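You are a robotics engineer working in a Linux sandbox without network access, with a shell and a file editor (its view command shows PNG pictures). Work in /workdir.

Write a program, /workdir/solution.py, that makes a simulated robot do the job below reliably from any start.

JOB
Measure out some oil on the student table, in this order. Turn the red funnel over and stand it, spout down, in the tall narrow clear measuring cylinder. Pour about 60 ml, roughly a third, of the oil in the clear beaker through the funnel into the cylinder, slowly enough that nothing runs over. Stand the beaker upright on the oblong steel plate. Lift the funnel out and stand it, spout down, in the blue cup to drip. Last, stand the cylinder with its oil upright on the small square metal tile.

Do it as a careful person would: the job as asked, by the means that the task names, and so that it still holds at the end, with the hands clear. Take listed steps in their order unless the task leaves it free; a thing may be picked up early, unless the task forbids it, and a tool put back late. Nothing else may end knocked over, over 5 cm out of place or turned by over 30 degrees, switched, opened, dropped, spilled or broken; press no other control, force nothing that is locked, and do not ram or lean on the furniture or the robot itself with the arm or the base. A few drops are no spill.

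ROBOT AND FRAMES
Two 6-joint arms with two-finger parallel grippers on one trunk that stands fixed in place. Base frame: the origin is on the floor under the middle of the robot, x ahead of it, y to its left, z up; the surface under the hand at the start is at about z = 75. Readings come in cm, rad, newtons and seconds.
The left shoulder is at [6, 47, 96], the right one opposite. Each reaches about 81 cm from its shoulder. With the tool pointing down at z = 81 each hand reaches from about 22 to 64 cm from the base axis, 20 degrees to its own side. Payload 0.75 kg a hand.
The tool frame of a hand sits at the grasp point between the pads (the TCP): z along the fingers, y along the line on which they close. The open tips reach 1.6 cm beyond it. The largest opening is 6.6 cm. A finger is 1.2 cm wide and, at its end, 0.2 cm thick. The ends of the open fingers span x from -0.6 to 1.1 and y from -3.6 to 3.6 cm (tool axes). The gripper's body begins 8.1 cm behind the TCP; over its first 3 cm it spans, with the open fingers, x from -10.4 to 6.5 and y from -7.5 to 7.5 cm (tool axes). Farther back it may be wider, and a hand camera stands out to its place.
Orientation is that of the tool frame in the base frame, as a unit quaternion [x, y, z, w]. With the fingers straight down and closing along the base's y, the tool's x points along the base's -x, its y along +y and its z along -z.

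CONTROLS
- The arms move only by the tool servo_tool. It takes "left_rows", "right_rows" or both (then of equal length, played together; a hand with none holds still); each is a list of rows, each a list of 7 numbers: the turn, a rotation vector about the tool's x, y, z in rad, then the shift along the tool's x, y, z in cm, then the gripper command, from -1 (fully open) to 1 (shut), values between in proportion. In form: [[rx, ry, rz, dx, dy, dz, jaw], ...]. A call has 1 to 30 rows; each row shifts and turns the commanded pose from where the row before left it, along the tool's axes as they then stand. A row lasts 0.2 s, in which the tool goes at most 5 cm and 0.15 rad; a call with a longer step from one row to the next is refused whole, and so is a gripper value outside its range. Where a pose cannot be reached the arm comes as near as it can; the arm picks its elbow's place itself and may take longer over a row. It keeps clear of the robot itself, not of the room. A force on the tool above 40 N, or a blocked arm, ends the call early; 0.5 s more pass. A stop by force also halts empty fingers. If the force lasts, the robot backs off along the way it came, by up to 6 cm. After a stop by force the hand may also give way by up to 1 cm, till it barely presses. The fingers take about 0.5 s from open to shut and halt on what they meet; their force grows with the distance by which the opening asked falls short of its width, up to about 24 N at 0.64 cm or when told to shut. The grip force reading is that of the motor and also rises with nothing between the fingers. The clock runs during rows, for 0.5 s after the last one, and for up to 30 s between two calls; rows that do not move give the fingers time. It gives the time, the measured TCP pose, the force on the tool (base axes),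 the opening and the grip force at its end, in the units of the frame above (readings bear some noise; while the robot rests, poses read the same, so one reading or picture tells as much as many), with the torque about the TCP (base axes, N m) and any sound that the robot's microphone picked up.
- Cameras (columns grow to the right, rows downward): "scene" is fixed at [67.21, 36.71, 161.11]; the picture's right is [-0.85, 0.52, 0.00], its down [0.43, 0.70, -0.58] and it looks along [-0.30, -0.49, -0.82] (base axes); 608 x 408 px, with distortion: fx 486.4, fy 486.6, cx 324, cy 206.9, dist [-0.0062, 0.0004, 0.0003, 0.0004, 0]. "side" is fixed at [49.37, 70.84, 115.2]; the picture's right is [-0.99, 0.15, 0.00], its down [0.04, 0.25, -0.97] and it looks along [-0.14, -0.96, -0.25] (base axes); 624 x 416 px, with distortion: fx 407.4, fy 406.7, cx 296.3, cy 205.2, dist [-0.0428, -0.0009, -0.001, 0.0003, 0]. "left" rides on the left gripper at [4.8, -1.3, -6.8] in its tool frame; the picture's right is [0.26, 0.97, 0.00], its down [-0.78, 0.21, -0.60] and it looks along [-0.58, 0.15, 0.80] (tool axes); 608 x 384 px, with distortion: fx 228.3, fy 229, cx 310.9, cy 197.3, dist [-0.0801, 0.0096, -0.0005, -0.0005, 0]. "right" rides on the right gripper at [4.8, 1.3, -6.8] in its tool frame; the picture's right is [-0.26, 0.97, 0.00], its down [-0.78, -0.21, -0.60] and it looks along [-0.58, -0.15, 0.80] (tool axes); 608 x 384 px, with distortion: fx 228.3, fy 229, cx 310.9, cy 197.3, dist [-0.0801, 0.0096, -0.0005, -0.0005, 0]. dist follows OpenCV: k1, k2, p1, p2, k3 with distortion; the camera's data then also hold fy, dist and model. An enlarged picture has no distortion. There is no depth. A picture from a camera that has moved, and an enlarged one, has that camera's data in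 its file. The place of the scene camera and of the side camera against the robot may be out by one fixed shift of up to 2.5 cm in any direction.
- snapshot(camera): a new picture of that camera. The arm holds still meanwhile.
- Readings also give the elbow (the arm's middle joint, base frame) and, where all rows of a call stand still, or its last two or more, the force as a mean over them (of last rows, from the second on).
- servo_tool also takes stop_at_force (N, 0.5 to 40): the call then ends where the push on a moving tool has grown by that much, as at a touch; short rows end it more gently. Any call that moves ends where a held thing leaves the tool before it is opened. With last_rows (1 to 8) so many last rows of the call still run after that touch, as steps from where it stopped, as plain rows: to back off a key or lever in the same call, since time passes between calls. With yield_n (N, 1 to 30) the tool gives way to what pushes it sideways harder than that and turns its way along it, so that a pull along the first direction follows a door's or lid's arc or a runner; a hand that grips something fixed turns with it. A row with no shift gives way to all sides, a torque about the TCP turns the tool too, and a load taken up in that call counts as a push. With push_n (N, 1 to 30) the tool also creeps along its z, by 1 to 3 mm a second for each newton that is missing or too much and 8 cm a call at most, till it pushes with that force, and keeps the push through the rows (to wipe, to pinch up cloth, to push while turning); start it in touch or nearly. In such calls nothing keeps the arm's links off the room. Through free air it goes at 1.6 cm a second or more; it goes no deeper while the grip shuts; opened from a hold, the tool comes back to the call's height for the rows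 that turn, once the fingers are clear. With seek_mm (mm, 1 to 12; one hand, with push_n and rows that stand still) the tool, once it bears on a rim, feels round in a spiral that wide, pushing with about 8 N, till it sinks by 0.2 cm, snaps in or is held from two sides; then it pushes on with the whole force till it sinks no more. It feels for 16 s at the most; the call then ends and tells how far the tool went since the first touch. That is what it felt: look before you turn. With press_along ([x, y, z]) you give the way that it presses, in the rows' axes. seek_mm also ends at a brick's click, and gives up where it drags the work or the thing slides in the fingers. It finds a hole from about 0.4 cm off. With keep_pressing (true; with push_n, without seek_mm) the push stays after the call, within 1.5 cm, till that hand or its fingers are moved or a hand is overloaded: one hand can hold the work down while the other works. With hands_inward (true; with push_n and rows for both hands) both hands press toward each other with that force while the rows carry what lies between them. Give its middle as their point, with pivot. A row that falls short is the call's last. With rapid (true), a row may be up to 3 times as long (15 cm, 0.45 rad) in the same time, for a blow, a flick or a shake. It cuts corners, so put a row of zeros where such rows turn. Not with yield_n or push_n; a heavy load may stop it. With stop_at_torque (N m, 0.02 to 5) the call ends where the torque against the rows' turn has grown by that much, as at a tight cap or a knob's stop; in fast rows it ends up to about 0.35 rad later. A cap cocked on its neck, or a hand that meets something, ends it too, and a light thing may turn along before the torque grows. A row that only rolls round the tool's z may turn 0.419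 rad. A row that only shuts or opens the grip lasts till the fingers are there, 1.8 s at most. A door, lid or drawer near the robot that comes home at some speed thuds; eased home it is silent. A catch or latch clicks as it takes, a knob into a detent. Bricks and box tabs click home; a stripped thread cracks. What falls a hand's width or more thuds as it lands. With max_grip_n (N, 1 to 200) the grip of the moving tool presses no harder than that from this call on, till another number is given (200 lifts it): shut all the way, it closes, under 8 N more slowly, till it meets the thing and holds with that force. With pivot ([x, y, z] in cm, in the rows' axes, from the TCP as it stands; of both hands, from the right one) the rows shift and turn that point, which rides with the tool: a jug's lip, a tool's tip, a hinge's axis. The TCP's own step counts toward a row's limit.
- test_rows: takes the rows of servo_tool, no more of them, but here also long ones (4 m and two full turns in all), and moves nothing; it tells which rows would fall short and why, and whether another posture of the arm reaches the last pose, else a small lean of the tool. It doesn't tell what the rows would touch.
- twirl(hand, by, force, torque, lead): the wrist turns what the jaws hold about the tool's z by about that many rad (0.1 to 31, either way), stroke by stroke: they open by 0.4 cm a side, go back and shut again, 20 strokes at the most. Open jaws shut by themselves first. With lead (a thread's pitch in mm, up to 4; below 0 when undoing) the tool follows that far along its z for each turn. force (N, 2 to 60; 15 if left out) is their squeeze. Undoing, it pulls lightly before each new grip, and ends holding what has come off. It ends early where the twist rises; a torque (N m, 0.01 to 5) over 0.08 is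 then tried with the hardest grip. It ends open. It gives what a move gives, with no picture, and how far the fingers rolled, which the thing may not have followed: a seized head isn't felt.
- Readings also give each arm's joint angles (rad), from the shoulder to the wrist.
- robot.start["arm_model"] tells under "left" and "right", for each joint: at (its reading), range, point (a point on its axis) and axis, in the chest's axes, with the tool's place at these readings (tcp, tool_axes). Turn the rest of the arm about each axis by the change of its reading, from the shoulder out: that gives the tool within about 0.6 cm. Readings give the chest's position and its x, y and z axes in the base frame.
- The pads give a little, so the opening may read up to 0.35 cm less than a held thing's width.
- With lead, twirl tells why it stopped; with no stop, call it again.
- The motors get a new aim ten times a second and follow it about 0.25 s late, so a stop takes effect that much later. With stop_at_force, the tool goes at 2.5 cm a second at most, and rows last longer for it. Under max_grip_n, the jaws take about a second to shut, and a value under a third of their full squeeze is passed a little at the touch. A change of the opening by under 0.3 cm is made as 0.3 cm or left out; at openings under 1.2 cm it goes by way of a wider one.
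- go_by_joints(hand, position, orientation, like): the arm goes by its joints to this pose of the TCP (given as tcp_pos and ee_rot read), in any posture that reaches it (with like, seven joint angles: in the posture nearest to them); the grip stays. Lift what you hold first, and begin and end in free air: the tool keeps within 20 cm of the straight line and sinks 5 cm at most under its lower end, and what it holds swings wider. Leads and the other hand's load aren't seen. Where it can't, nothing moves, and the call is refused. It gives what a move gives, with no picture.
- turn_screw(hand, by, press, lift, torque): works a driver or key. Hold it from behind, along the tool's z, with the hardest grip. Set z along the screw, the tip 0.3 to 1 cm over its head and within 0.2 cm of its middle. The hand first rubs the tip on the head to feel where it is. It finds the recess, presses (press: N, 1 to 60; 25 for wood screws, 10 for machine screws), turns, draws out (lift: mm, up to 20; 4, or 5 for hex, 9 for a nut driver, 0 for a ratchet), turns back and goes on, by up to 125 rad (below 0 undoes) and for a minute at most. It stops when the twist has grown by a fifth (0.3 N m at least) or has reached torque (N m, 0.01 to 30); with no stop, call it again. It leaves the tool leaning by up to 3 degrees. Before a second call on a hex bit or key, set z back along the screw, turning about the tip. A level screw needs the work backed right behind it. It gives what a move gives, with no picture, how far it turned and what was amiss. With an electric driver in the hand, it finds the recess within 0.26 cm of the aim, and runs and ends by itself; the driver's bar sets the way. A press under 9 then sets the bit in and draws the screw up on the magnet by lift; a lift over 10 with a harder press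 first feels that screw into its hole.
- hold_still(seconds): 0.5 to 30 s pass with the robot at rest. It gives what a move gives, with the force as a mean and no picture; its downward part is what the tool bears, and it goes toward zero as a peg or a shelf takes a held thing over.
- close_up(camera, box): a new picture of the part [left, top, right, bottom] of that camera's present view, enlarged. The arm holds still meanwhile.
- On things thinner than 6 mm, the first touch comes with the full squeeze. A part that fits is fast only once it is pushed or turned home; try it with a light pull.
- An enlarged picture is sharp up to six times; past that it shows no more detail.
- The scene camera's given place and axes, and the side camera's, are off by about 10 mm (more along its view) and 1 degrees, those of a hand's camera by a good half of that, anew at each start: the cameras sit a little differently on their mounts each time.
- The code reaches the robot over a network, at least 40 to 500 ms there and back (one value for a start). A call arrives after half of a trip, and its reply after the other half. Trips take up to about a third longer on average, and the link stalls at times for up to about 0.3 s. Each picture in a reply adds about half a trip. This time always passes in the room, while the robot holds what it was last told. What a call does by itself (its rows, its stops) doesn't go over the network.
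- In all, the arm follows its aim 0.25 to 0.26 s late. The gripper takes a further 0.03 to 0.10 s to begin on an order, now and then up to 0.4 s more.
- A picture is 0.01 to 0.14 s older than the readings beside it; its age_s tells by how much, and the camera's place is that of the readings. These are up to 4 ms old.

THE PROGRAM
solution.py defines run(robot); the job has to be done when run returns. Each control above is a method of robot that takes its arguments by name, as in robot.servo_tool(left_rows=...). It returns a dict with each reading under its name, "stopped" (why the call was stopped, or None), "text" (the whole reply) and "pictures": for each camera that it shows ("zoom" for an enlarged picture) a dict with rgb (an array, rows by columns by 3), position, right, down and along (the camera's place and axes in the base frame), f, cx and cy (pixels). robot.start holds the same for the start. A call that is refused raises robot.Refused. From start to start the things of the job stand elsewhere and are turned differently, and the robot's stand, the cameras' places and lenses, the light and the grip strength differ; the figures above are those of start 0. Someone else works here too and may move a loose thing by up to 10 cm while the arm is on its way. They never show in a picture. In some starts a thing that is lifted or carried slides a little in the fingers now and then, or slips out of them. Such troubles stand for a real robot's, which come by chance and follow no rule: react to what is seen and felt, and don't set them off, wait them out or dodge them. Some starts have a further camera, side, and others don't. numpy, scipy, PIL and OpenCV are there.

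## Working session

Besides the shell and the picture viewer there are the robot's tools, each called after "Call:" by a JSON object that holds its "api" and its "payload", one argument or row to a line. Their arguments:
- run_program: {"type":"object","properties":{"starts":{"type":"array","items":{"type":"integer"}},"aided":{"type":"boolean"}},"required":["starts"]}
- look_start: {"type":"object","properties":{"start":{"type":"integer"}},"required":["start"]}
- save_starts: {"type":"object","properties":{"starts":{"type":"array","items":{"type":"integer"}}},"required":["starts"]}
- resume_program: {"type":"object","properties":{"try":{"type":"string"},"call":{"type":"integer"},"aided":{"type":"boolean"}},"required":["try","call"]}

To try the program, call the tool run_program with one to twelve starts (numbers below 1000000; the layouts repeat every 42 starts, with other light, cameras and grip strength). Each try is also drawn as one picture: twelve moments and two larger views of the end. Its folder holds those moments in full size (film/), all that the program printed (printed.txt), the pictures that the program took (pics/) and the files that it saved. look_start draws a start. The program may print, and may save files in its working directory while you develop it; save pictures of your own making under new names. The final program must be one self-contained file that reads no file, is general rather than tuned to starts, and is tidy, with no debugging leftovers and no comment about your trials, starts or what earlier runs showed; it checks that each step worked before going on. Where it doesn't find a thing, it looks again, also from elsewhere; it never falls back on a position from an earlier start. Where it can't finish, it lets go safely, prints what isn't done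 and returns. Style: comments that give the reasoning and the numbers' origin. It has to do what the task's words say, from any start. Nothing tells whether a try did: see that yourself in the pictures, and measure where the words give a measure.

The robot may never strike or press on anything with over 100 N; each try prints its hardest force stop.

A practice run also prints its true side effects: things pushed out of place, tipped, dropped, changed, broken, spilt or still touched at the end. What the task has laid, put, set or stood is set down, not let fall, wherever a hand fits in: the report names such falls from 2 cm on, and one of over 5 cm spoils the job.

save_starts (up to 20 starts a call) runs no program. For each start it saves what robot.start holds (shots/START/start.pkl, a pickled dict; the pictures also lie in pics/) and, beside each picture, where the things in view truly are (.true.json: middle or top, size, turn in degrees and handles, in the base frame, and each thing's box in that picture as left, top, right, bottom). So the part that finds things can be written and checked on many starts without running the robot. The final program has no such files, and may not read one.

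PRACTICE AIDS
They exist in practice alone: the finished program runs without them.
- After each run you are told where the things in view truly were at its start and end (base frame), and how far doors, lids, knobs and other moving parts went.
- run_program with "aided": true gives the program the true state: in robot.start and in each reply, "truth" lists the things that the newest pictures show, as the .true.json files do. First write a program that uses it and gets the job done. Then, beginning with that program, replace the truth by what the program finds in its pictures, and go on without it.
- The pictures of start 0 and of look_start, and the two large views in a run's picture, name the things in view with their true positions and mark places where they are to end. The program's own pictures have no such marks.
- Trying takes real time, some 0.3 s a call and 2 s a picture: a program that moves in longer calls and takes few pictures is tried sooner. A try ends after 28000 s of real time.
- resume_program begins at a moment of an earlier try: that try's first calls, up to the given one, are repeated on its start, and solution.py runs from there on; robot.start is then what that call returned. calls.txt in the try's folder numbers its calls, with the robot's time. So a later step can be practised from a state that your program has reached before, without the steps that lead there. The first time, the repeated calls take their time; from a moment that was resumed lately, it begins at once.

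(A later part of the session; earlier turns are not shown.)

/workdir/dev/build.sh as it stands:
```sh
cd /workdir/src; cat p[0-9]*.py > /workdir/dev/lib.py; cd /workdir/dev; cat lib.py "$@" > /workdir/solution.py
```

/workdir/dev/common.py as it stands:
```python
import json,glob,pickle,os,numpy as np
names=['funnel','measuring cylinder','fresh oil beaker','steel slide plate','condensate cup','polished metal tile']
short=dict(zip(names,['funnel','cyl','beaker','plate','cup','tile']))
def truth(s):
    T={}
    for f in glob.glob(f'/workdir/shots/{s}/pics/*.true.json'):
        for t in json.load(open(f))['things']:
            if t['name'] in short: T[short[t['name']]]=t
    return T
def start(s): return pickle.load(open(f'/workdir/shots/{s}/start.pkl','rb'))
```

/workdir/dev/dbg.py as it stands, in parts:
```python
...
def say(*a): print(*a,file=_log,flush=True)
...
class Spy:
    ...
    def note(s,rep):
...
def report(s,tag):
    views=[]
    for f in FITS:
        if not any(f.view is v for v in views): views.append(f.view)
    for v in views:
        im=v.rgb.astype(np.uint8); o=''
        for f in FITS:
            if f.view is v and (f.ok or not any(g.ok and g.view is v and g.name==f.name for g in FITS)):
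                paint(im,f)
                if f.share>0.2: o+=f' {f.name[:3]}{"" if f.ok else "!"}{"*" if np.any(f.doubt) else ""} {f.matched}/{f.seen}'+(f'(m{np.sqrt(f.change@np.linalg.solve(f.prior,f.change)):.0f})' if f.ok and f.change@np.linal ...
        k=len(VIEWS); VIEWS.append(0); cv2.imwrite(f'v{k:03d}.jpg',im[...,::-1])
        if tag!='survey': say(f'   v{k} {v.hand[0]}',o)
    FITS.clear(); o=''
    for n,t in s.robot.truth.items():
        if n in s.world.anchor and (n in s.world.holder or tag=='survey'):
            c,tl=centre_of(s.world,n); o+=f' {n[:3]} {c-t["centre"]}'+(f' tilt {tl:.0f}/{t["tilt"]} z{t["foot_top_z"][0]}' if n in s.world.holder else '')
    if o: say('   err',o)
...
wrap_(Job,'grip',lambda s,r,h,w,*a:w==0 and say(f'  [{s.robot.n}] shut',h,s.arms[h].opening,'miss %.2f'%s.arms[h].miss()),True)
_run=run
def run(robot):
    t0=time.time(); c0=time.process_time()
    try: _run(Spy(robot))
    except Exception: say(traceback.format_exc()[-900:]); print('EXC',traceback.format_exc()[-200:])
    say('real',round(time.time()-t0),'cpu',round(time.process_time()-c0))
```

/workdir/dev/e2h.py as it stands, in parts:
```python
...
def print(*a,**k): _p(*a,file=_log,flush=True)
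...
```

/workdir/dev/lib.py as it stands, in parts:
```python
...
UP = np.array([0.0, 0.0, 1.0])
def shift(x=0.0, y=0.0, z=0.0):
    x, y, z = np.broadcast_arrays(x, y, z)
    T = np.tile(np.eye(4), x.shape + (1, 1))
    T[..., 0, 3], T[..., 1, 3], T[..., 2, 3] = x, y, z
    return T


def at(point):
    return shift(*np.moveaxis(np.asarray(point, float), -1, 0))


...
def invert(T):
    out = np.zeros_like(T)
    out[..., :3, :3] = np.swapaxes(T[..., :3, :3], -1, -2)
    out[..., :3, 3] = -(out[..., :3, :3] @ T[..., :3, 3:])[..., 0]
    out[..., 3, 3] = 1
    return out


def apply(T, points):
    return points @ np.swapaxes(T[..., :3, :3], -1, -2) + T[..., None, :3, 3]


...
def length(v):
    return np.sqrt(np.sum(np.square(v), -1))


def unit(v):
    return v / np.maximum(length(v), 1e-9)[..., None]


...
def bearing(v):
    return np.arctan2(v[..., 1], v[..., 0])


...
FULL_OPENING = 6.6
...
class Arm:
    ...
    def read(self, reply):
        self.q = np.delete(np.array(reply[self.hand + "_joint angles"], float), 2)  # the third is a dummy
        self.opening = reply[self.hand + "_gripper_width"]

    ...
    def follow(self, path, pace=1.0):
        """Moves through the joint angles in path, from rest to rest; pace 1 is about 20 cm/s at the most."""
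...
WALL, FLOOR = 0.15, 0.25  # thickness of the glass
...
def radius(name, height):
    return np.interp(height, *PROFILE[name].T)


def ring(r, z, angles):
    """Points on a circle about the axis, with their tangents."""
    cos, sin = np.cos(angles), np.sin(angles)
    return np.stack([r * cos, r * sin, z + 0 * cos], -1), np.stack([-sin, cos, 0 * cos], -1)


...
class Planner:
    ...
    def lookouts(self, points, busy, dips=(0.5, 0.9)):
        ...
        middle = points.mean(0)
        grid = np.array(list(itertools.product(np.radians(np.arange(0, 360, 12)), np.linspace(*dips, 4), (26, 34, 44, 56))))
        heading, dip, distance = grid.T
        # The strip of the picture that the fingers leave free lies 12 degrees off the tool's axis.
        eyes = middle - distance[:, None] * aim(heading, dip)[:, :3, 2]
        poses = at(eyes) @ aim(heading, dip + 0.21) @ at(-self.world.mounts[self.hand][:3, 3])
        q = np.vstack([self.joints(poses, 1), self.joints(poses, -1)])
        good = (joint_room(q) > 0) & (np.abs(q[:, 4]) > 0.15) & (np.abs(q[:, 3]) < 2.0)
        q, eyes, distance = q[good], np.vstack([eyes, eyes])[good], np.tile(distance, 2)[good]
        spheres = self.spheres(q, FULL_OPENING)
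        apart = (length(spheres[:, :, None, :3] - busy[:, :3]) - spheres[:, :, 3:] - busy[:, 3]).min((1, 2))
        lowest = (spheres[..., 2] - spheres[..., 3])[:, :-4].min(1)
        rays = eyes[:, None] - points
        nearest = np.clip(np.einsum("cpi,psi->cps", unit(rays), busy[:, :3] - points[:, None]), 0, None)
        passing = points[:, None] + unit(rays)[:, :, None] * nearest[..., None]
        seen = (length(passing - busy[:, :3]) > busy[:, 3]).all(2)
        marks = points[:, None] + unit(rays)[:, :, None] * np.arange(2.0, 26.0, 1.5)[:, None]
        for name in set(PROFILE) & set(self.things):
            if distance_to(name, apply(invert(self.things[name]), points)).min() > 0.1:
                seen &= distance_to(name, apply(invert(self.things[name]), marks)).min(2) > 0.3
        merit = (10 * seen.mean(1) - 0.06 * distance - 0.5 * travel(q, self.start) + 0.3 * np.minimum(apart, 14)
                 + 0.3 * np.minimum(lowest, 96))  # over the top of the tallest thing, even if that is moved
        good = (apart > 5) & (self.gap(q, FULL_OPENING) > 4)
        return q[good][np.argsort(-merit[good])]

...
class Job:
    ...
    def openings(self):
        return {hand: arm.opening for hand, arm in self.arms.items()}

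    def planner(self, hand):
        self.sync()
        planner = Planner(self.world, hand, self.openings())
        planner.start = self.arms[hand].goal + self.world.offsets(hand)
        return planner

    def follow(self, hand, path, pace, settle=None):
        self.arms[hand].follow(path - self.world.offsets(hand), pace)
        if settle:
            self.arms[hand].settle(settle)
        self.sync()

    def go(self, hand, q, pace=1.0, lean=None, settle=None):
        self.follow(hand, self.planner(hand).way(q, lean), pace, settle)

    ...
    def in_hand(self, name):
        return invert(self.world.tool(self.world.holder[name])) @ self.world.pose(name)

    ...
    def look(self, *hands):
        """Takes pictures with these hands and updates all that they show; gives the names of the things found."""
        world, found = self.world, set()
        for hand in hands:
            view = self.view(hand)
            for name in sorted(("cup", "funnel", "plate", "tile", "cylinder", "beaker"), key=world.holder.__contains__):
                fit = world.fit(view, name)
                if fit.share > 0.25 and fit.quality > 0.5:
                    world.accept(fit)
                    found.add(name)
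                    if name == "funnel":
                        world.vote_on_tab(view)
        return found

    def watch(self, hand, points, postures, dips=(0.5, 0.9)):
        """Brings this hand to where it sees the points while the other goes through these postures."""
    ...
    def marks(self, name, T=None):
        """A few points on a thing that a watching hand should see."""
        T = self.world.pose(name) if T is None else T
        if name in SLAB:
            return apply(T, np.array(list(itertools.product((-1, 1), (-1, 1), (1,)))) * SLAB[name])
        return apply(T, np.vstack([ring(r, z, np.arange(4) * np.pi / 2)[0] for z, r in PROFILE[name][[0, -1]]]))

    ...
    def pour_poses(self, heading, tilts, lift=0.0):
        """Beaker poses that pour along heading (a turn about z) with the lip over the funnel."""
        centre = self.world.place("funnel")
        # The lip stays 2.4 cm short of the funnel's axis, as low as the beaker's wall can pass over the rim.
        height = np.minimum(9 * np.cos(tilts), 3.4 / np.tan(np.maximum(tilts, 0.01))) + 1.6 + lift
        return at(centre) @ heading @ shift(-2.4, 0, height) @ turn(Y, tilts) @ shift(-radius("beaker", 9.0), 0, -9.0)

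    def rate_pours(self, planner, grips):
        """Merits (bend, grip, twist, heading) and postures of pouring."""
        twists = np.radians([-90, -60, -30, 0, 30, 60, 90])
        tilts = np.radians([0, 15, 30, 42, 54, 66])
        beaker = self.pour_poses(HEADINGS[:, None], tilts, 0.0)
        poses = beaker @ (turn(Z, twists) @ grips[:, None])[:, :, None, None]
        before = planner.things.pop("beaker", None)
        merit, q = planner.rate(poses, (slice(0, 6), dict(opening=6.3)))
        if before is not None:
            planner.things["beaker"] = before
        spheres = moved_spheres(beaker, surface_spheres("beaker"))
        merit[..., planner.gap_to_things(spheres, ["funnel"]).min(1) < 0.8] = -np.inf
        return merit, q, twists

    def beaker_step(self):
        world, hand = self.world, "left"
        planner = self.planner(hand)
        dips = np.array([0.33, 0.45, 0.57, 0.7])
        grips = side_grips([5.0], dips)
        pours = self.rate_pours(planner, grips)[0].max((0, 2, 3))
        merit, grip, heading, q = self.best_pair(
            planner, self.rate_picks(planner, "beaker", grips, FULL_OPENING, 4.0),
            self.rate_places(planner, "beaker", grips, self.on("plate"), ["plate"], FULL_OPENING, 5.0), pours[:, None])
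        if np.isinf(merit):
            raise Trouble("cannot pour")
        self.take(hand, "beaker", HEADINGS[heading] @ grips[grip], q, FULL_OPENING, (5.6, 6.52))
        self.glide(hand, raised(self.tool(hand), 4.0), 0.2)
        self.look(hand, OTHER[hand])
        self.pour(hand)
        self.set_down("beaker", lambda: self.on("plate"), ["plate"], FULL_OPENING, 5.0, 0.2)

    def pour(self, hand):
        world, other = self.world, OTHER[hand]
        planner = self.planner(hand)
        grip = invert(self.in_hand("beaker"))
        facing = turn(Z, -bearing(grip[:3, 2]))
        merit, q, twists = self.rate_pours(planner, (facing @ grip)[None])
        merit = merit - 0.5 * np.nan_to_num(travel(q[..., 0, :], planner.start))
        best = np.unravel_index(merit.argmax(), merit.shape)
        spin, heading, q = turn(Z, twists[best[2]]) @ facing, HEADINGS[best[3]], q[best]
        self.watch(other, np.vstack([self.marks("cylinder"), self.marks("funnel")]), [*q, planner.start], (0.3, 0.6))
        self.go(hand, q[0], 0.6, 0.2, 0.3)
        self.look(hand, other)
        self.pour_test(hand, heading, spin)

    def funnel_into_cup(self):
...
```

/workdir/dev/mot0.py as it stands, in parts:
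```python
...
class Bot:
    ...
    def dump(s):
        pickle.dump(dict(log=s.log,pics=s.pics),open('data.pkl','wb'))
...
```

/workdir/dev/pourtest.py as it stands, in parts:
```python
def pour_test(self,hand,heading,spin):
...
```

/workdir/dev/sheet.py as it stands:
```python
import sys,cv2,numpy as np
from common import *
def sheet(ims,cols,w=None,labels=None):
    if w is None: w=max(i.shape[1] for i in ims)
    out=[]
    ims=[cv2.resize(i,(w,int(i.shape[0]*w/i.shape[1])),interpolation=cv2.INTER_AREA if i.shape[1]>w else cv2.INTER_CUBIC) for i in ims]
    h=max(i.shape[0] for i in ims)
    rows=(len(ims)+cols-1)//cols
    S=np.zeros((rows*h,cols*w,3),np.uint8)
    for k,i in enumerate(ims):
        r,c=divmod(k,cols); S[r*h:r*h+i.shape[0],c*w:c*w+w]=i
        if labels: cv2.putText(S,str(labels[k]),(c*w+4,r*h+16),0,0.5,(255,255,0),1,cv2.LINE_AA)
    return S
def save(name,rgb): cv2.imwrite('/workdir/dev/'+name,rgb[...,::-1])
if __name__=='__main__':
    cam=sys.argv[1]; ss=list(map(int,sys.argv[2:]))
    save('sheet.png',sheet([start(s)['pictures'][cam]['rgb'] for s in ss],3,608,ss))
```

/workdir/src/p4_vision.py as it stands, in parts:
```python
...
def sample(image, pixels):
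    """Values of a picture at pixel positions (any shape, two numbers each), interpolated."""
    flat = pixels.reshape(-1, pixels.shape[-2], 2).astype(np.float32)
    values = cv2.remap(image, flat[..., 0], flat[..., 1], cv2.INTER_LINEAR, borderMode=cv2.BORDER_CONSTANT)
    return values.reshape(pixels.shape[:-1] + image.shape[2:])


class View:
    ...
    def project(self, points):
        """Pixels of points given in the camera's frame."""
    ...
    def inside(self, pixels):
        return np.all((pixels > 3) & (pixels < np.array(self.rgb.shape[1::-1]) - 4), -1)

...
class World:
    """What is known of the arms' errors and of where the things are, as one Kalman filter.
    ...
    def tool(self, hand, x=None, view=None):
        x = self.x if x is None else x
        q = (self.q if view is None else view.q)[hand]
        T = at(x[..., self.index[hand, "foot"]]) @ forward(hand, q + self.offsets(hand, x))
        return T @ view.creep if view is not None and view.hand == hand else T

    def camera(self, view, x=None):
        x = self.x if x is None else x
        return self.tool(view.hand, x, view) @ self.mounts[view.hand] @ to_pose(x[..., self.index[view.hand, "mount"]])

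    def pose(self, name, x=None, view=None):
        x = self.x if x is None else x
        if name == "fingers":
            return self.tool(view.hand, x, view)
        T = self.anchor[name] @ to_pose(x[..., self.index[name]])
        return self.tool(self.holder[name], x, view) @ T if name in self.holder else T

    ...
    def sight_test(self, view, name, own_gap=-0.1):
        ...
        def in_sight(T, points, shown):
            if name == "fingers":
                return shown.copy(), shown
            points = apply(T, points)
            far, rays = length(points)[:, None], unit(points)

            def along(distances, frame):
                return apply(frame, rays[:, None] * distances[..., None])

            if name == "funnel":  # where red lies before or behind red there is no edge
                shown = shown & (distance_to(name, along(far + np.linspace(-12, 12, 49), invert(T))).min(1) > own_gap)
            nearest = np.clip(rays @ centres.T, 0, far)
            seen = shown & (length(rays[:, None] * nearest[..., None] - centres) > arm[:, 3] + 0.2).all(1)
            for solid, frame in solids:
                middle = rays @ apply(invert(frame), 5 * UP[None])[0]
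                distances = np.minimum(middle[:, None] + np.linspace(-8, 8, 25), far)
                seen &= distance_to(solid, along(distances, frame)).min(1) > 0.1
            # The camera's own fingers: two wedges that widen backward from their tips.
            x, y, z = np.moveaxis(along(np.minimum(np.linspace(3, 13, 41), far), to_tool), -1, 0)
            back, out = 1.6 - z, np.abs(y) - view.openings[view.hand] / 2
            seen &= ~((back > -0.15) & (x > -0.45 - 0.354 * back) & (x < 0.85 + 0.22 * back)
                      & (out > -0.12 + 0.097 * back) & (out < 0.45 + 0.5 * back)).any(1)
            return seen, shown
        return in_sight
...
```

```bash
cd /workdir; cat runs/014_start19/log.txt | cut -c1-260 | head -220
```

```text
[0 t0] survey
   err  fun [ 0.22 -0.33  0.03] cyl [ 0.28 -0.27  0.  ] bea [ 0.31 -0.26  0.  ] pla [ 0.67 -0.23 -0.  ] cup [ 0.41 -0.53 -0.02] til [ 0.25 -0.23  0.05]
[12 t23] take right funnel 4.0
  [13] go left [ 0.94  0.13  1.81  0.42  0.54 -0.58] tcp [32.  4. 99.] miss 0.11
  [15] go right [ 0.79  0.21  2.67 -0.08 -0.92  0.07] tcp [ 33. -20.  88.] miss 0.29
   v8 l  cup 52/52 fun 70/74 cyl 43/63
   v9 r  cup 49/52 fun 38/39 pla 48/52 til! 0/10 cyl! 8/26 bea 30/44
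   v10 l  cup 52/52 fun 69/74 cyl 40/64
   v11 r  cup 52/52 fun 35/35 pla 45/52 cyl! 10/29 bea 25/41
   v12 r  cup 50/52 fun 34/34 pla 50/52 cyl! 5/21 bea! 21/40
  [26] shut right 1.63 miss 0.24
   v13 r  cup 33/33 pla 52/52 bea! 4/13 fun 33/33
   v14 l  cup 52/52 cyl 39/64 fun 60/70
   err  fun [ 0.21 -0.11  0.06] tilt 1/1 z81.1
[29 t62] pass_funnel right
  [30] go left [ 0.72 -0.21  1.41  0.3   1.03 -0.33] tcp [ 35.  15. 126.] miss 0.32
  [32] go right [ 1.09  0.45  1.78  0.54 -1.22  2.49] tcp [ 42.  -1. 110.] miss 0.43
   v15 r  fun 30/32
   v16 l  fun 63/70
   err  fun [ 0.22 -0.14  0.09] tilt 13/167 z106.4
  [36] go left [ 0.82 -0.05  1.24  0.18  1.15  1.36] tcp [ 36.  11. 124.] miss 0.29
   v17 l  cup 27/27 til 40/40 cyl! 21/64 bea 13/20 fun 30/35
   err  fun [ 0.29 -0.14  0.07] tilt 13/167 z106.4
   v18 l  cup 23/23 til 40/40 cyl! 23/64 bea! 4/18 fun 26/31
   err  fun [ 0.2  -0.12  0.11] tilt 13/167 z106.5
   v19 l  cup 19/19 til 40/40 cyl! 19/64 bea 40/43(m4) fun 26/29
   err  fun [ 0.22 -0.14  0.11] tilt 13/167 z106.4
  [43] shut left 0.34 miss 0.31
   v20 r  cyl 15/24 fun 33/33
   v21 l  cup 51/52 pla! 8/13 til 40/40 cyl! 17/64 bea! 7/27 fun 20/25
   err  fun [ 0.27 -0.2   0.06] tilt 19/162 z106.4
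[48 t104] set_down funnel 2.6 10.0
  [50] go right [ 0.59 -0.03  2.23 -1.7  -0.41  1.48] tcp [ 39. -17.  97.] miss 0.20
   v22 r  cup 36/37 pla 52/52 cyl 32/50 bea 23/29 fun 30/53
   err  fun [ 0.29 -0.08 -0.04] tilt 19/162 z106.5
  [52] go left [ 0.91  0.46  1.   -0.04  1.15  1.66] tcp [ 43.   1. 106.] miss 0.25
   v23 l  cup 15/15 til 40/40 cyl 33/56 bea 32/48 fun 19/24
   v24 r  cup 38/39 pla 52/52 cyl 31/50 bea 23/30 fun 59/67
   err  fun [ 0.28 -0.15  0.1 ] tilt 0/179 z94.5
   v25 l  til 40/40 cyl 23/40 bea 21/31 fun 18/23
   v26 r  cup 37/38 pla 51/52 cyl 26/44 bea 23/29 fun 56/64
   err  fun [ 0.43 -0.06  0.09] tilt 0/179 z85.8
   v27 l  fun 28/34 til 40/40 cyl! 19/38 bea 31/52
   v28 r  cup 36/37 fun 60/64 pla 50/52 cyl 25/40 bea 25/29
[69 t145] beaker_step
[69 t145] take left beaker 6.6
  [70] go right [ 1.31 -0.    2.04 -0.41  0.41  0.61] tcp [21. -4. 98.] miss 0.25
  [73] go left [ 0.45  0.73  1.55  0.83  1.51 -2.39] tcp [35. 17. 84.] miss 0.33
   v29 r  cup 38/38 fun 31/31 pla 32/32 til 33/33 cyl 48/52 bea 30/52
   v30 l  til 30/30 cyl! 8/14 bea! 10/50
   v31 r  cup 38/38 fun 31/31 pla 15/16 til 34/34 cyl 48/52 bea 31/52
   v32 l  til 28/28 bea! 11/48
   TRUTH 79 beaker [29.7, 13.4, 79.5] -> [29.7, 13.0, 79.5] tilt 0 yaw -6.0 -3.0
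   v33 l  til 25/25 bea 26/46
  [83] shut left 6.5 miss 0.23
   v34 l  til 24/24 bea 31/44
   v35 r  cup 38/38 fun 30/30 pla! 12/13 til 34/34 cyl 48/52 bea 28/46
   err  bea [ 0.41 -0.04 -0.04] tilt 1/1 z78.7
[86 t179] pour left
  [87] go right [ 1.36 -0.16  2.09 -0.94  0.83  1.48] tcp [ 26. -12. 103.] miss 0.43
  [90] go left [ 0.62  0.4   1.4   0.99  0.75 -1.29] tcp [ 47.   3. 104.] miss 0.19
   v36 l  bea! 17/44
   v37 r  cup 52/52 fun 70/72 pla 52/52 cyl 50/53 bea! 24/49
   err  bea [ 0.25 -0.28  0.33] tilt 0/3 z98.7
tilt 30 94 203.2
   v38 l  fun 29/31 cyl! 4/13 bea 29/44
   v39 r  cup 52/52 fun 70/72 pla 52/52 cyl 49/53 bea! 12/35
   err  bea [ 0.32 -0.14  0.05] tilt 30/30 z96.7
tilt 38 98 206.7
tilt 42 100 209.9
{'name': 'fresh oil beaker', 'centre': [47.9, 5.0, 101.6], 'size': [6.8, 6.6, 9.0], 'yaw': 51.0, 'tilt': 42, 'foot_top_z': [95.6, 107.7]}
tilt 45 104 216.7
{'name': 'fresh oil beaker', 'centre': [48.0, 5.1, 101.5], 'size': [6.8, 6.6, 9.0], 'yaw': 50.0, 'tilt': 45, 'foot_top_z': [95.4, 107.6]}
tilt 48 108 223.7
{'name': 'fresh oil beaker', 'centre': [48.1, 5.1, 101.5], 'size': [6.8, 6.6, 9.0], 'yaw': 49.0, 'tilt': 48, 'foot_top_z': [95.5, 107.6]}
tilt 51 112 230.8
{'name': 'fresh oil beaker', 'centre': [48.1, 5.2, 101.7], 'size': [6.8, 6.6, 9.0], 'yaw': 46.0, 'tilt': 49, 'foot_top_z': [95.6, 107.8]}
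tilt 54 116 238.3
{'name': 'fresh oil beaker', 'centre': [48.1, 5.2, 101.7], 'size': [6.8, 6.6, 9.0], 'yaw': 44.0, 'tilt': 52, 'foot_top_z': [95.6, 107.7]}
tilt 57 120 245.9
{'name': 'fresh oil beaker', 'centre': [48.1, 5.2, 101.7], 'size': [6.8, 6.6, 9.0], 'yaw': 42.0, 'tilt': 55, 'foot_top_z': [95.7, 107.7]}
   v40 l  til 18/18 cyl! 15/33 bea! 23/44
   v41 r  cup 52/52 fun 70/72 pla 52/52 cyl 49/53 bea! 16/31
   err  bea [ 0.1  -0.36  0.01] tilt 57/55 z95.7
[134 t277] set_down beaker 6.6 5.0 0.2
  [135] go right [ 1.32 -0.06  2.11 -1.15  0.4   1.44] tcp [ 25.  -5. 101.] miss 0.26
   v42 r  cup 52/52 fun 59/63 pla 52/52 cyl 34/44 bea! 15/30
   err  bea [ 0.22 -0.33  0.73] tilt 1/3 z98.8
  [138] go left [ 0.04  0.73  1.47  1.07  1.28 -2.13] tcp [53. 28. 86.] miss 0.20
   v43 l  til 39/40 bea! 15/44
   v44 r  cup 51/52 fun 58/61 pla 52/52 cyl 36/45 bea 32/49
   err  bea [ 0.31 -0.24  0.1 ] tilt 1/3 z80.6
   v45 l  pla 15/15 til 39/40 bea! 17/44
   v46 r  cup 52/52 fun 57/60 pla 41/42 cyl 39/45 bea 33/46
   err  bea [ 0.27 -0.3   0.09] tilt 0/3 z77.5
   v47 l  fun 64/64 pla 23/27 til 37/40 cyl! 11/26 bea 35/50
   v48 r  cup 52/52 fun 56/60 pla 39/41 cyl 37/46 bea 42/54
[153 t308] carry funnel 2.6 9.5 10.5
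[153 t308] take right funnel 2.6
  [154] go left [ 0.43  0.45  1.26  0.86  1.23 -1.45] tcp [ 48.  12. 103.] miss 0.64
  [156] go right [ 0.86  0.12  1.67 -0.04  0.7   1.66] tcp [ 40.  -9. 102.] miss 0.17
   v49 l  cup 52/52 fun 69/72 cyl! 15/26
   v50 r  cup 32/32 fun 30/42 cyl! 10/44
   v51 l  cup 52/52 fun 70/72 cyl! 14/26
   v52 r  cup 29/29 fun 29/40 cyl! 10/44
   v53 r  cup 20/20 fun 28/38 cyl! 19/44
   TRUTH 165 funnel [45.6, -3.4, 91.3] -> [46.1, -2.7, 92.0] tilt 172 yaw -94.0 -91.0
   TRUTH 165 cylinder [45.6, -2.4, 83.5] -> [46.1, -2.0, 83.5] tilt 0 yaw -107.0 -102.0
  [165] shut right 0.34 miss 0.40
   v54 r  cup 28/28 til! 0/11 cyl 33/61 fun 18/21(m4)
   v55 l  cup 52/52 cyl! 3/37 fun 66/66
   err  fun [ 0.21 -0.28  0.09] tilt 8/172 z94.2
[168 t339] set_down funnel 2.6 10.5 0.2
  [169] go left [ 0.49  0.61  1.22  0.85  0.96 -1.33] tcp [53.  8. 97.] miss 0.35
   v56 l  cup 52/52 cyl! 4/32 fun 16/19
   err  fun [ 0.2  -0.26 -0.09] tilt 8/172 z94.3
  [172] go right [0.61 0.31 1.52 0.02 0.81 1.58] tcp [ 50. -17.  97.] miss 0.12
   v57 r  cup 31/38 fun 17/21
   v58 l  cup 52/52 cyl! 2/32 fun 60/66
   err  fun [ 0.22 -0.29  0.02] tilt 1/179 z85.5
   v59 r  cup 19/25 fun 17/17
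   v60 l  cup 43/43 cyl! 2/32 fun 37/44
   err  fun [ 0.28 -0.38 -0.05] tilt 0/180 z77.2
   v61 r  cup 14/14 fun 25/27
   v62 l  cup 36/37 fun 36/44 cyl! 3/32
[187 t369] carry cylinder 6.6 4.0 5.0
[187 t369] take left cylinder 6.6
  [188] go right [ 0.83  0.03  1.58 -0.02  1.04  0.04] tcp [ 38. -14. 107.] miss 0.82
  [190] go left [ 0.94  0.6   2.02  0.12 -0.91 -0.04] tcp [41.  2. 89.] miss 0.57
   v63 r  cup 28/29 fun 40/42 pla 18/18 cyl! 21/64 bea 20/23
   v64 l  cup 16/19 fun 32/34 cyl! 2/35
   v65 r  cup 28/29 fun 40/42 pla 17/17 cyl! 19/64 bea 19/22
   v66 l  cup 16/19 fun 34/36 cyl! 1/35
   v67 l  cup 20/27 fun 34/36 cyl! 2/35
   TRUTH 201 cylinder [46.1, -2.0, 83.5] -> [45.8, -2.3, 83.6] tilt 3 yaw -102.0 -102.0
  [201] shut left 4.81 miss 0.16
   v68 l  fun 29/32 cyl! 13/32
   v69 r  cup 28/29 fun 40/42 cyl! 30/57
   err  cyl [ 0.07 -0.41 -0.08] tilt 0/3 z78.8
[204 t402] set_down cylinder 6.6 5.0 0.2
  [205] go right [ 0.98 -0.21  2.06  0.24  0.7  -0.38] tcp [ 26. -13. 102.] miss 0.79
   v70 r  cup 34/35 fun 39/46 til 40/40 cyl 30/37
   err  cyl [ 0.43 -0.11  0.01] tilt 1/3 z78.8
  [207] go left [ 0.95  0.35  2.28 -0.39 -0.95  0.21] tcp [30.  3. 93.] miss 0.26
   v71 l  cup 21/22 fun 35/42 cyl! 10/34
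   v72 r  cup 33/36 fun 39/46 pla 40/41 til 40/40 bea 48/54 cyl! 31/59
   err  cyl [ 0.52 -0.15  0.22] tilt 1/3 z80.8
   v73 l  cup 39/41 fun 33/36 cyl! 7/35
   v74 r  cup 35/36 fun 41/46 pla 42/43 til 31/40 bea 49/54 cyl! 14/59
   err  cyl [ 0.54 -0.25  0.19] tilt 0/4 z76.9
   v75 l  cup 40/40 fun 35/36 cyl! 19/37
   v76 r  cup 35/36 fun 39/46 pla 41/43 til 33/40 cyl 40/64 bea 48/54
real 892 cpu 16
```

```bash
cd /workdir/dev; cat > sh.py <<'E'
import sys,glob
from sheet import *
run=sys.argv[1]; cols=int(sys.argv[2]); ks=sys.argv[3:]
ims=[]
for k in ks:
    f=f'/workdir/runs/{run}/v{int(k):03d}.jpg' if k.isdigit() else glob.glob(f'/workdir/runs/{run}/{k}*g')[0]
    ims.append(cv2.imread(f)[...,::-1])
save('s1.png',sheet(ims,cols,608 if cols>1 else None,ks))
E
python sh.py 014_start19 3 29 30 33 36 37 39 49 50 63 64 71 74
```

```text
(no output)
```

View /workdir/dev/s1.png

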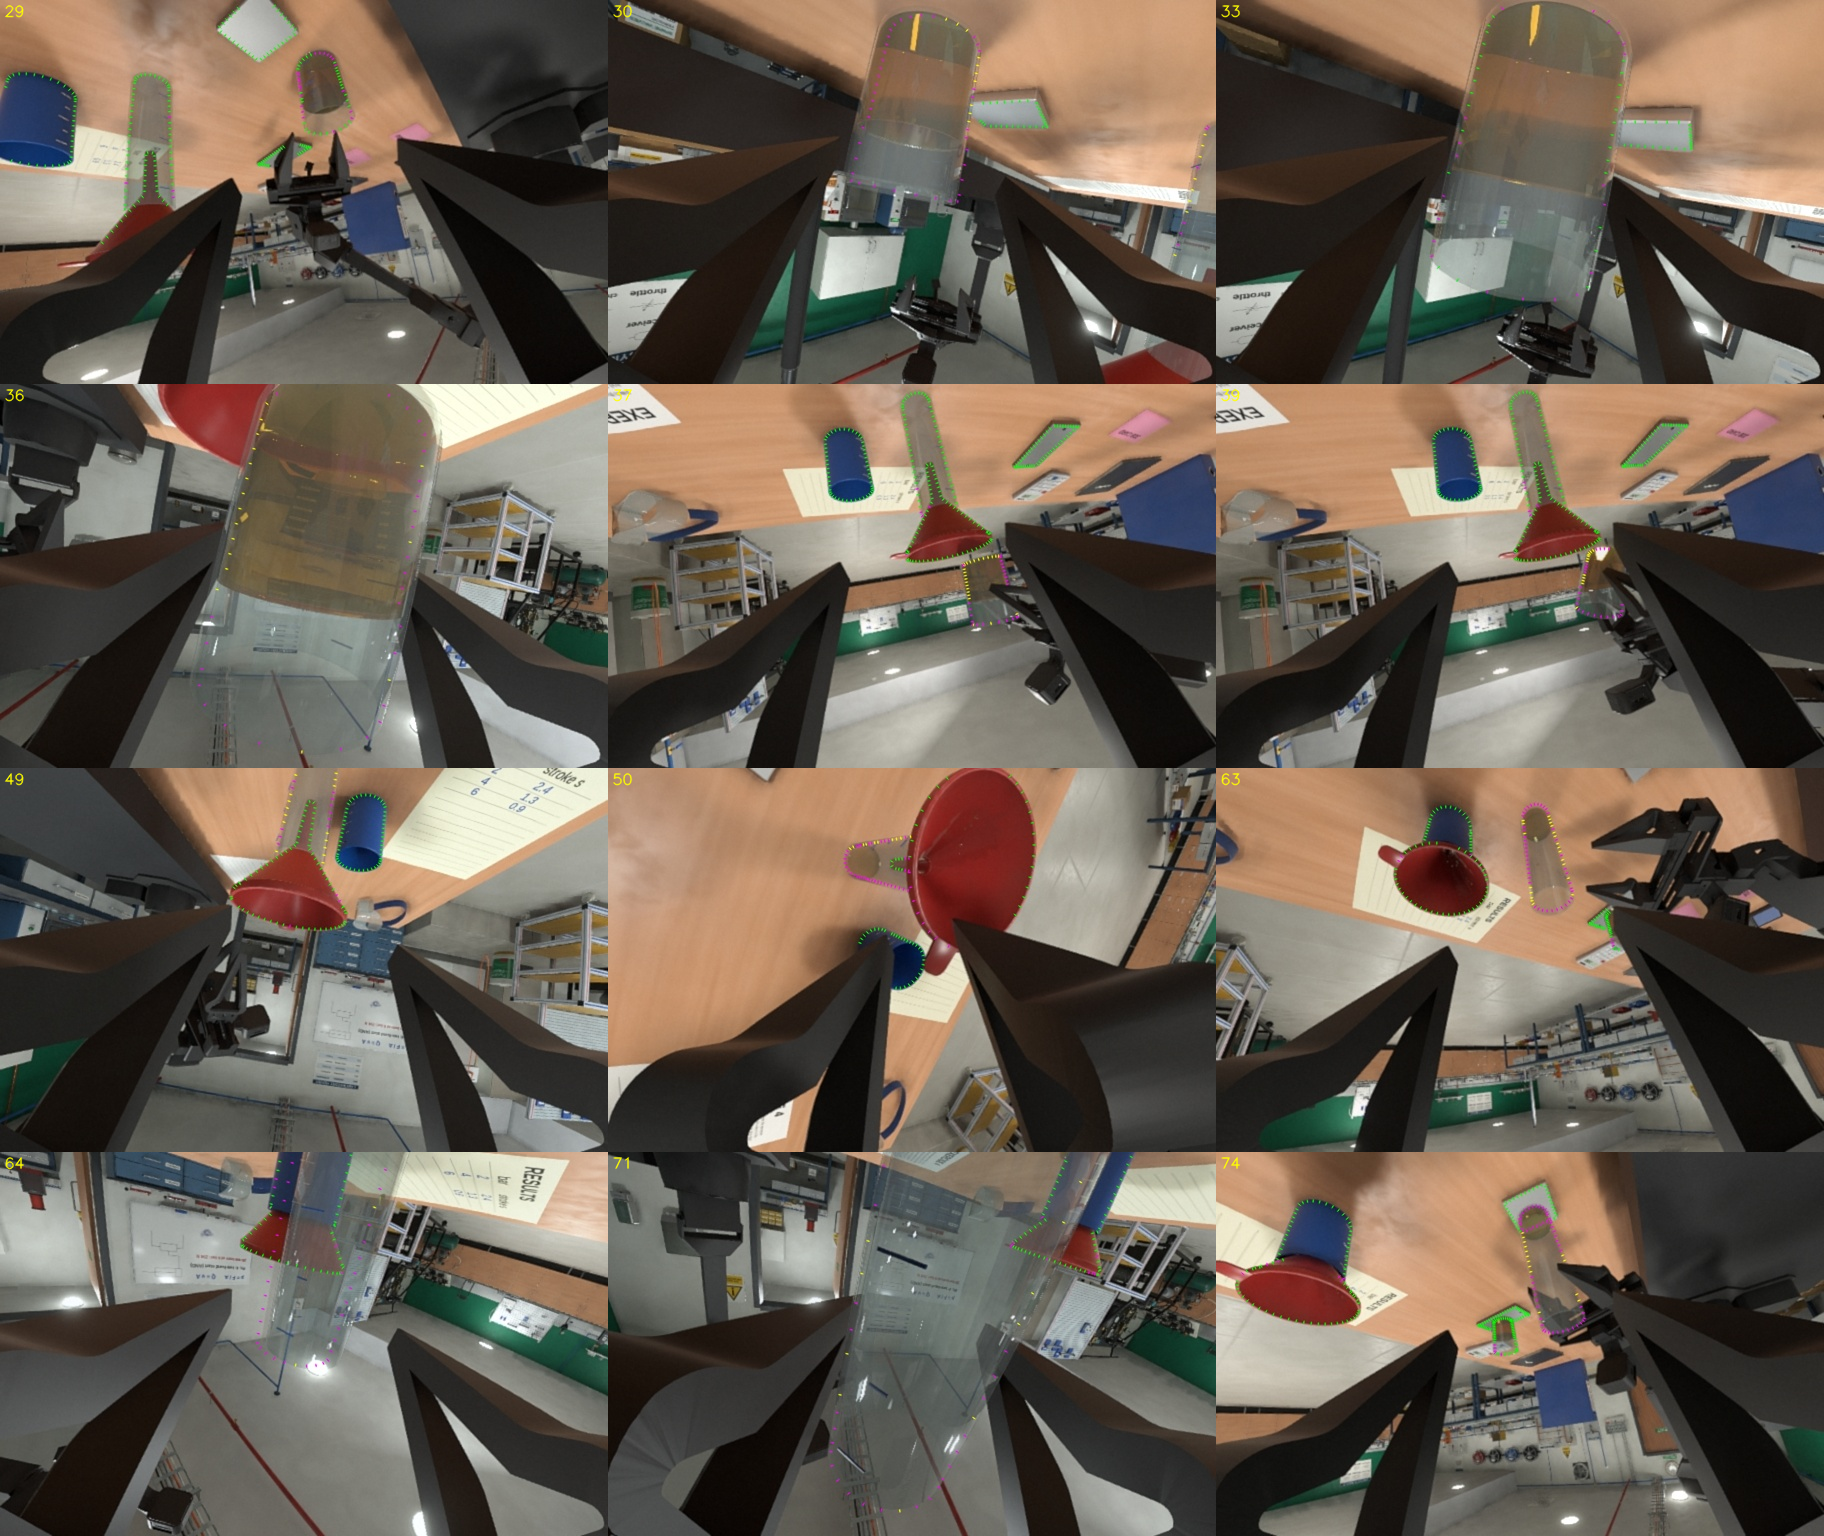

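```bash
cd /workdir/dev; ls ../runs/014_start19/pics/*.png | xargs -n1 basename | tr '\n' ' '; cat > crop.py <<'E'
import sys,glob
from sheet import *
run=sys.argv[1]; ims=[]
for a in sys.argv[3:]:
    k,x0,y0,x1,y1=a.split(',')
    im=cv2.imread(glob.glob(f'/workdir/runs/{run}/pics/{k}*png')[0])[...,::-1]
    ims.append(im[int(y0):int(y1),int(x0):int(x1)])
save('s1.png',sheet(ims,int(sys.argv[2]),1500//int(sys.argv[2])))
E
python crop.py 014_start19 3 096_,210,0,410,220 102_,210,0,410,220 095_,270,30,370,140 
```

```text
000_left.png 000_right.png 000_scene.png 000_side.png 002_left.png 005_left.png 007_left.png 010_right.png 013_right.png 015_right.png 021_left.png 022_right.png 024_left.png 025_right.png 030_right.png 036_right.png 037_left.png 042_right.png 044_left.png 048_left.png 050_left.png 052_left.png 060_right.png 061_left.png 066_right.png 069_left.png 070_right.png 079_left.png 080_right.png 086_left.png 087_right.png 095_right.png 096_left.png 098_right.png 099_left.png 102_left.png 107_left.png 108_right.png 115_left.png 116_right.png 120_zoom.png 121_left.png 122_right.png 124_zoom.png 126_zoom.png 128_zoom.png 131_zoom.png 133_zoom.png 135_zoom.png 138_zoom.png 140_zoom.png 142_zoom.png 144_zoom.png 147_zoom.png 149_zoom.png 151_zoom.png 152_right.png 153_zoom.png 154_left.png 155_right.png 162_zoom.png 163_right.png 164_zoom.png 166_right.png 169_left.png 170_right.png 177_left.png 178_right.png 182_left.png 183_right.png 189_left.png 190_right.png 192_left.png 193_right.png 196_right.png 200_right.png 201_left.png 203_left.png 207_right.png 208_left.png 214_right.png 215_left.png 220_right.png 221_left.png 226_right.png 227_left.png 231_right.png 232_left.png 235_left.png 239_left.png 240_right.png 242_right.png 245_left.png 246_right.png 249_left.png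 250_right.png 254_left.png 255_right.png 
```

View /workdir/dev/s1.png

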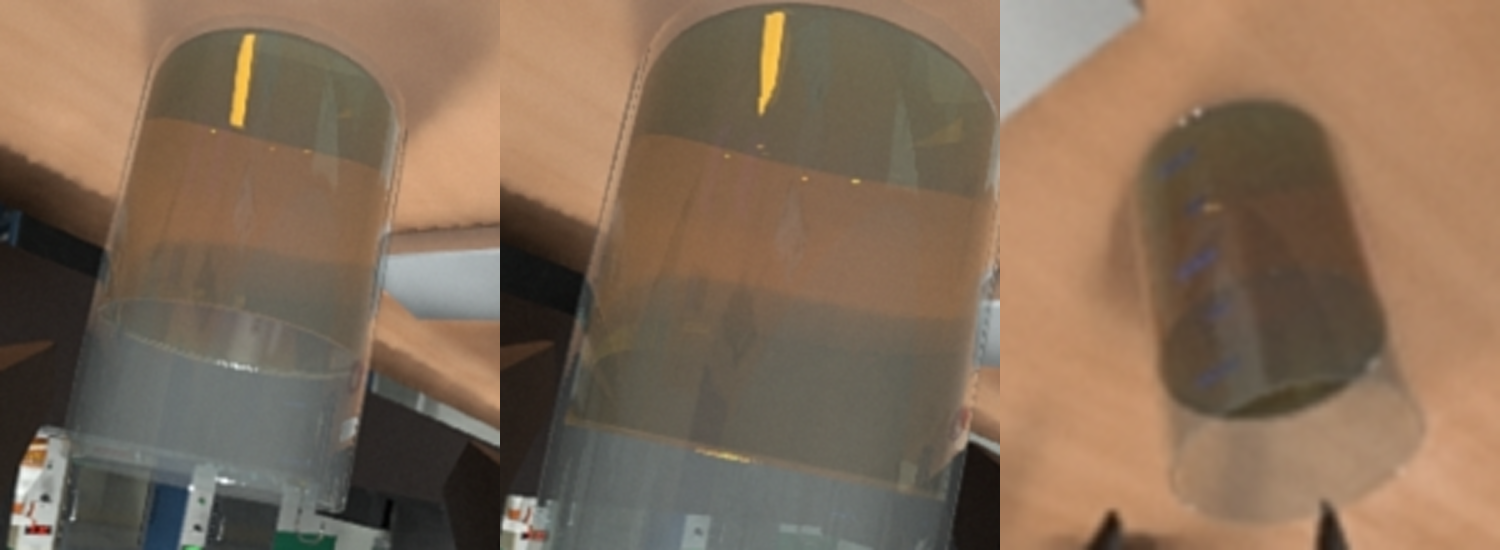

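```bash
cd /workdir; python - <<'E'
import re
def sub(f,a,b):
    s=open(f).read(); assert s.count(a)==1,(f,a,s.count(a)); open(f,'w').write(s.replace(a,b))
# shapes: finger occlusion, volumes
s=open('src/p3_shapes.py').read()
s+='''

def behind_fingers(eye, points, opening):
    """Whether a hand's own fingers, two wedges that widen backward, hide points from its camera (tool frame)."""
    rays = points - eye
    steps = np.minimum(np.linspace(3, 13, 41), length(rays)[..., None])
    x, y, z = np.moveaxis(eye + unit(rays)[..., None, :] * steps[..., None], -1, 0)
    back, out = 1.6 - z, np.abs(y) - opening / 2
    return ((back > -0.15) & (x > -0.45 - 0.354 * back) & (x < 0.85 + 0.22 * back)
            & (out > -0.12 + 0.097 * back) & (out < 0.45 + 0.5 * back)).any(-1)


LEVELS = np.arange(FLOOR, 9.0, 0.02)


def volumes(name):
    """The millilitres in an upright vessel at each of LEVELS."""
    return 0.02 * np.cumsum(np.pi * (radius(name, LEVELS) - WALL) ** 2)


def beaker_holds(tilt):
    """The millilitres that stay in the beaker at this tilt: each slice keeps a segment of its circle."""
    r = radius("beaker", LEVELS) - WALL
    cut = np.arccos(np.clip((r[-1] - (9.0 - LEVELS) / np.tan(np.maximum(tilt, 1e-3))[..., None]) / r, -1, 1))
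    return 0.02 * np.sum(r ** 2 * (cut - np.sin(cut) * np.cos(cut)), -1)
'''
open('src/p3_shapes.py','w').write(s)
sub('src/p4_vision.py','''            # The camera's own fingers: two wedges that widen backward from their tips.
            x, y, z = np.moveaxis(along(np.minimum(np.linspace(3, 13, 41), far), to_tool), -1, 0)
            back, out = 1.6 - z, np.abs(y) - view.openings[view.hand] / 2
            seen &= ~((back > -0.15) & (x > -0.45 - 0.354 * back) & (x < 0.85 + 0.22 * back)
                      & (out > -0.12 + 0.097 * back) & (out < 0.45 + 0.5 * back)).any(1)
            return seen, shown''','''            return seen & ~behind_fingers(to_tool[:3, 3], apply(to_tool, points), view.openings[view.hand]), shown''')
s=open('src/p4_vision.py').read()
s+='''

def oil_level(empty, view, T):
    """The height of the oil in the cylinder, from what has changed since the picture empty.

    T is the cylinder's pose in the camera's frame.  Seen from above, a level splits the cylinder's
    picture into the oil's side, the oil's top and unchanged glass; the best split is the level.
    """
    eye = invert(T)[:3, 3]
    heights, angles = np.arange(FLOOR, 14.0, 0.05)[:, None], bearing(eye) + np.linspace(-1.0, 1.0, 31)
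    front = ring(radius("cylinder", heights) - WALL, heights, angles)[0]
    rays = front - eye
    # A ray that enters the round wall leaves it again after a chord.
    back = heights - 2 * rays[..., 2] * np.sum(front[..., :2] * rays[..., :2], -1) / np.sum(rays[..., :2] ** 2, -1)
    pixels = view.project(apply(T, front))
    change = length(sample(cv2.GaussianBlur(view.rgb - empty.rgb, (0, 0), 1.5), pixels)) / sample(empty.brightness, pixels)
    change, seen = np.minimum(change, 0.25) - 0.06, view.inside(pixels)
    score = np.zeros(len(LEVELS))
    for part in (heights + 0 * back < LEVELS[:, None, None], (heights >= LEVELS[:, None, None]) & (back < LEVELS[:, None, None])):
        count = np.sum(part & seen, (1, 2))
        score += np.maximum(np.sum((part & seen) * change, (1, 2)), 0) ** 2 / (count + 30)
    return LEVELS[score.argmax()] if score.max() > 0.3 else FLOOR
'''
open('src/p4_vision.py','w').write(s)
sub('src/p5_plan.py','''        q, eyes, distance = q[good], np.vstack([eyes, eyes])[good], np.tile(distance, 2)[good]
''','''        q, eyes, distance = q[good], np.vstack([eyes, eyes])[good], np.tile(distance, 2)[good]
        mount = self.world.mounts[self.hand]
        local = apply(invert(self.tool(q)), points)
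        image = apply(invert(mount), local)
        # The picture spans slopes of about 1.3 to each side and 0.85 up and down.
        framed = np.all(np.abs(image[..., :2]) < [1.1, 0.75] * image[..., 2:], -1)
''')
sub('src/p5_plan.py','''        seen = (length(passing - busy[:, :3]) > busy[:, 3]).all(2)
''','''        seen = (length(passing - busy[:, :3]) > busy[:, 3]).all(2) & framed
        seen &= ~behind_fingers(mount[:3, 3], local, FULL_OPENING - 0.6)
''')
sub('src/p6_job.py','''                fit = world.fit(view, name)
                if fit.share > 0.25 and fit.quality > 0.5:
''','''                fit = world.fit(view, name)
                for doubt in (0.6, 4.0):
                    if fit.share > 0.25 and fit.quality < 0.75:
                        wide = world.fit(view, name, doubt * (World.STANDING if name not in world.holder else np.array([.5, .5, .5, .08, .08, .08])))
                        if wide.matched > fit.matched + 3 + doubt and wide.quality > 0.5 + 0.05 * doubt:
                            fit = wide
                if fit.share > 0.25 and fit.quality > 0.5:
''')
sub('src/p6_job.py','''        # The lip stays 2.4 cm short of the funnel's axis, as low as the beaker's wall can pass over the rim.
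        height = np.minimum(9 * np.cos(tilts), 3.4 / np.tan(np.maximum(tilts, 0.01))) + 1.6 + lift
        return at(centre) @ heading @ shift(-2.4, 0, height)''','''        # The lip stays 1 cm short of the funnel's axis, as low as the beaker's wall can pass over the rim.
        height = np.minimum(9 * np.cos(tilts), 4.8 / np.tan(np.maximum(tilts, 0.01))) + 1.6 + lift
        return at(centre) @ heading @ shift(-1.0, 0, height)''')
sub('src/p6_job.py','tilts = np.radians([0, 15, 30, 42, 54, 66])','tilts = np.radians([0, 16, 32, 46, 58, 70])')
sub('src/p6_job.py','''        self.watch(other, np.vstack([self.marks("cylinder"), self.marks("funnel")]), [*q, planner.start], (0.3, 0.6))
        self.go(hand, q[0], 0.6, 0.2, 0.3)
        self.look(hand, other)
        self.pour_test(hand, heading, spin)
''','''        lower = self.marks("cylinder")[:4]
        self.watch(other, np.vstack([lower, lower + 7 * UP, self.marks("funnel")[:4], self.marks("beaker", self.pour_poses(heading, 0.9))[::2]]),
                   [*q, planner.start], (0.15, 0.5))
        self.go(hand, q[0], 0.6, 0.2, 0.3)
        self.look(hand, other)
        tilt = 0.0

        def tilt_to(goal, pace):
            tilts = np.linspace(tilt, goal, 2 + int(abs(goal - tilt) / 0.02))[1:]
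            self.follow(hand, self.planner(hand).along(self.pour_poses(heading, tilts) @ spin @ invert(self.in_hand("beaker"))), pace)
            return goal
        view = self.view(other)
        cylinder = invert(world.camera(view)) @ world.pose("cylinder")
        corners = view.project(apply(invert(world.camera(view)), np.vstack([lower - UP, lower + 12 * UP])))
        box = np.concatenate([np.maximum(corners.min(0) - 8, 0), np.minimum(corners.max(0) + 8, view.rgb.shape[1::-1])]).astype(int).tolist()

        def zoom():
            return self.view(other, self.robot.close_up(camera=other, box=box)["pictures"]["zoom"])
        tilt = tilt_to(0.45, 0.3)
        empty, poured = zoom(), 0.0
        table = np.linspace(1.4, 0.1, 131)
        while poured < 57 and tilt < 1.25:
            step = min(30.0, 0.85 * (60 - poured))
            tilt = tilt_to(np.interp(beaker_holds(tilt) - step, beaker_holds(table), table), 0.1)
            for _ in range(6):
                self.robot.hold_still(seconds=3.0)
                level = oil_level(empty, zoom(), cylinder)
                before, poured = poured, np.interp(level, LEVELS, volumes("cylinder"))
                self.note(tilt, level, poured)
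                if poured < before + 1.5 or poured > 57:
                    break
        world.fill["beaker"] = np.interp(beaker_holds(tilt), volumes("beaker"), LEVELS)
        tilt = tilt_to(0.5, 0.3)
        tilt = tilt_to(0.0, 0.3)
        level = oil_level(empty, zoom(), cylinder)
        self.note(tilt, level, np.interp(level, LEVELS, volumes("cylinder")))
        world.fill["cylinder"] = level
''')
sub('src/p6_job.py','(5.6, 6.52)','(5.6, 6.58)')
s=open('dev/dbg.py').read()
s=s.replace('''_run=run
''','''def note(s,tilt,level,v): say(f'   [{s.robot.n} t{s.robot.t:.0f}] pour tilt {np.degrees(tilt):.1f} holds {beaker_holds(tilt):.0f} level {level:.2f} ml {v:.1f}','true tilt',s.robot.truth.get('beaker',{}).get('tilt'))
Job.note=note
DUMP=[]
_view=Job.view
def view(s,hand,picture=None):
    v=_view(s,hand,picture); d={k:x for k,x in v.__dict__.items() if k not in('rgb','brightness','clear','cache')}
    v.number=len(DUMP); cv2.imwrite(f'r{v.number:03d}.png',v.rgb.astype(np.uint8)[...,::-1])
    DUMP.append((s.robot.n,d,copy.deepcopy(s.world.__dict__) if hasattr(s,'world') else None,copy.deepcopy(s.robot.truth)))
    return v
Job.view=view
_run=run
''')
s=s.replace("    say('real',","    pickle.dump(DUMP,open('dump.pkl','wb'))\n    say('real',")
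s=s.replace("k=len(VIEWS); VIEWS.append(0);","k=v.number;")
open('dev/dbg.py','w').write(s)
E
bash dev/build.sh dbg.py; cd dev; python -c "
from lib import *
for a in range(20,80,5): print(a, round(float(beaker_holds(np.radians(a))),1),end='; ')
print(np.interp(60,volumes('cylinder'),LEVELS),np.interp(180,volumes('beaker'),LEVELS))
"; df -h /workdir | tail -1; du -sh /workdir/runs/014_start19
```

```text
20 208.5; 25 199.1; 30 189.0; 35 178.0; 40 165.7; 45 151.6; 50 135.2; 55 115.5; 60 92.2; 65 69.3; 70 48.3; 75 29.9; 4.688129165708653 6.89559032912228
/dev/vda        252G  2.1G   80G   3% /
38M	/workdir/runs/014_start19
```

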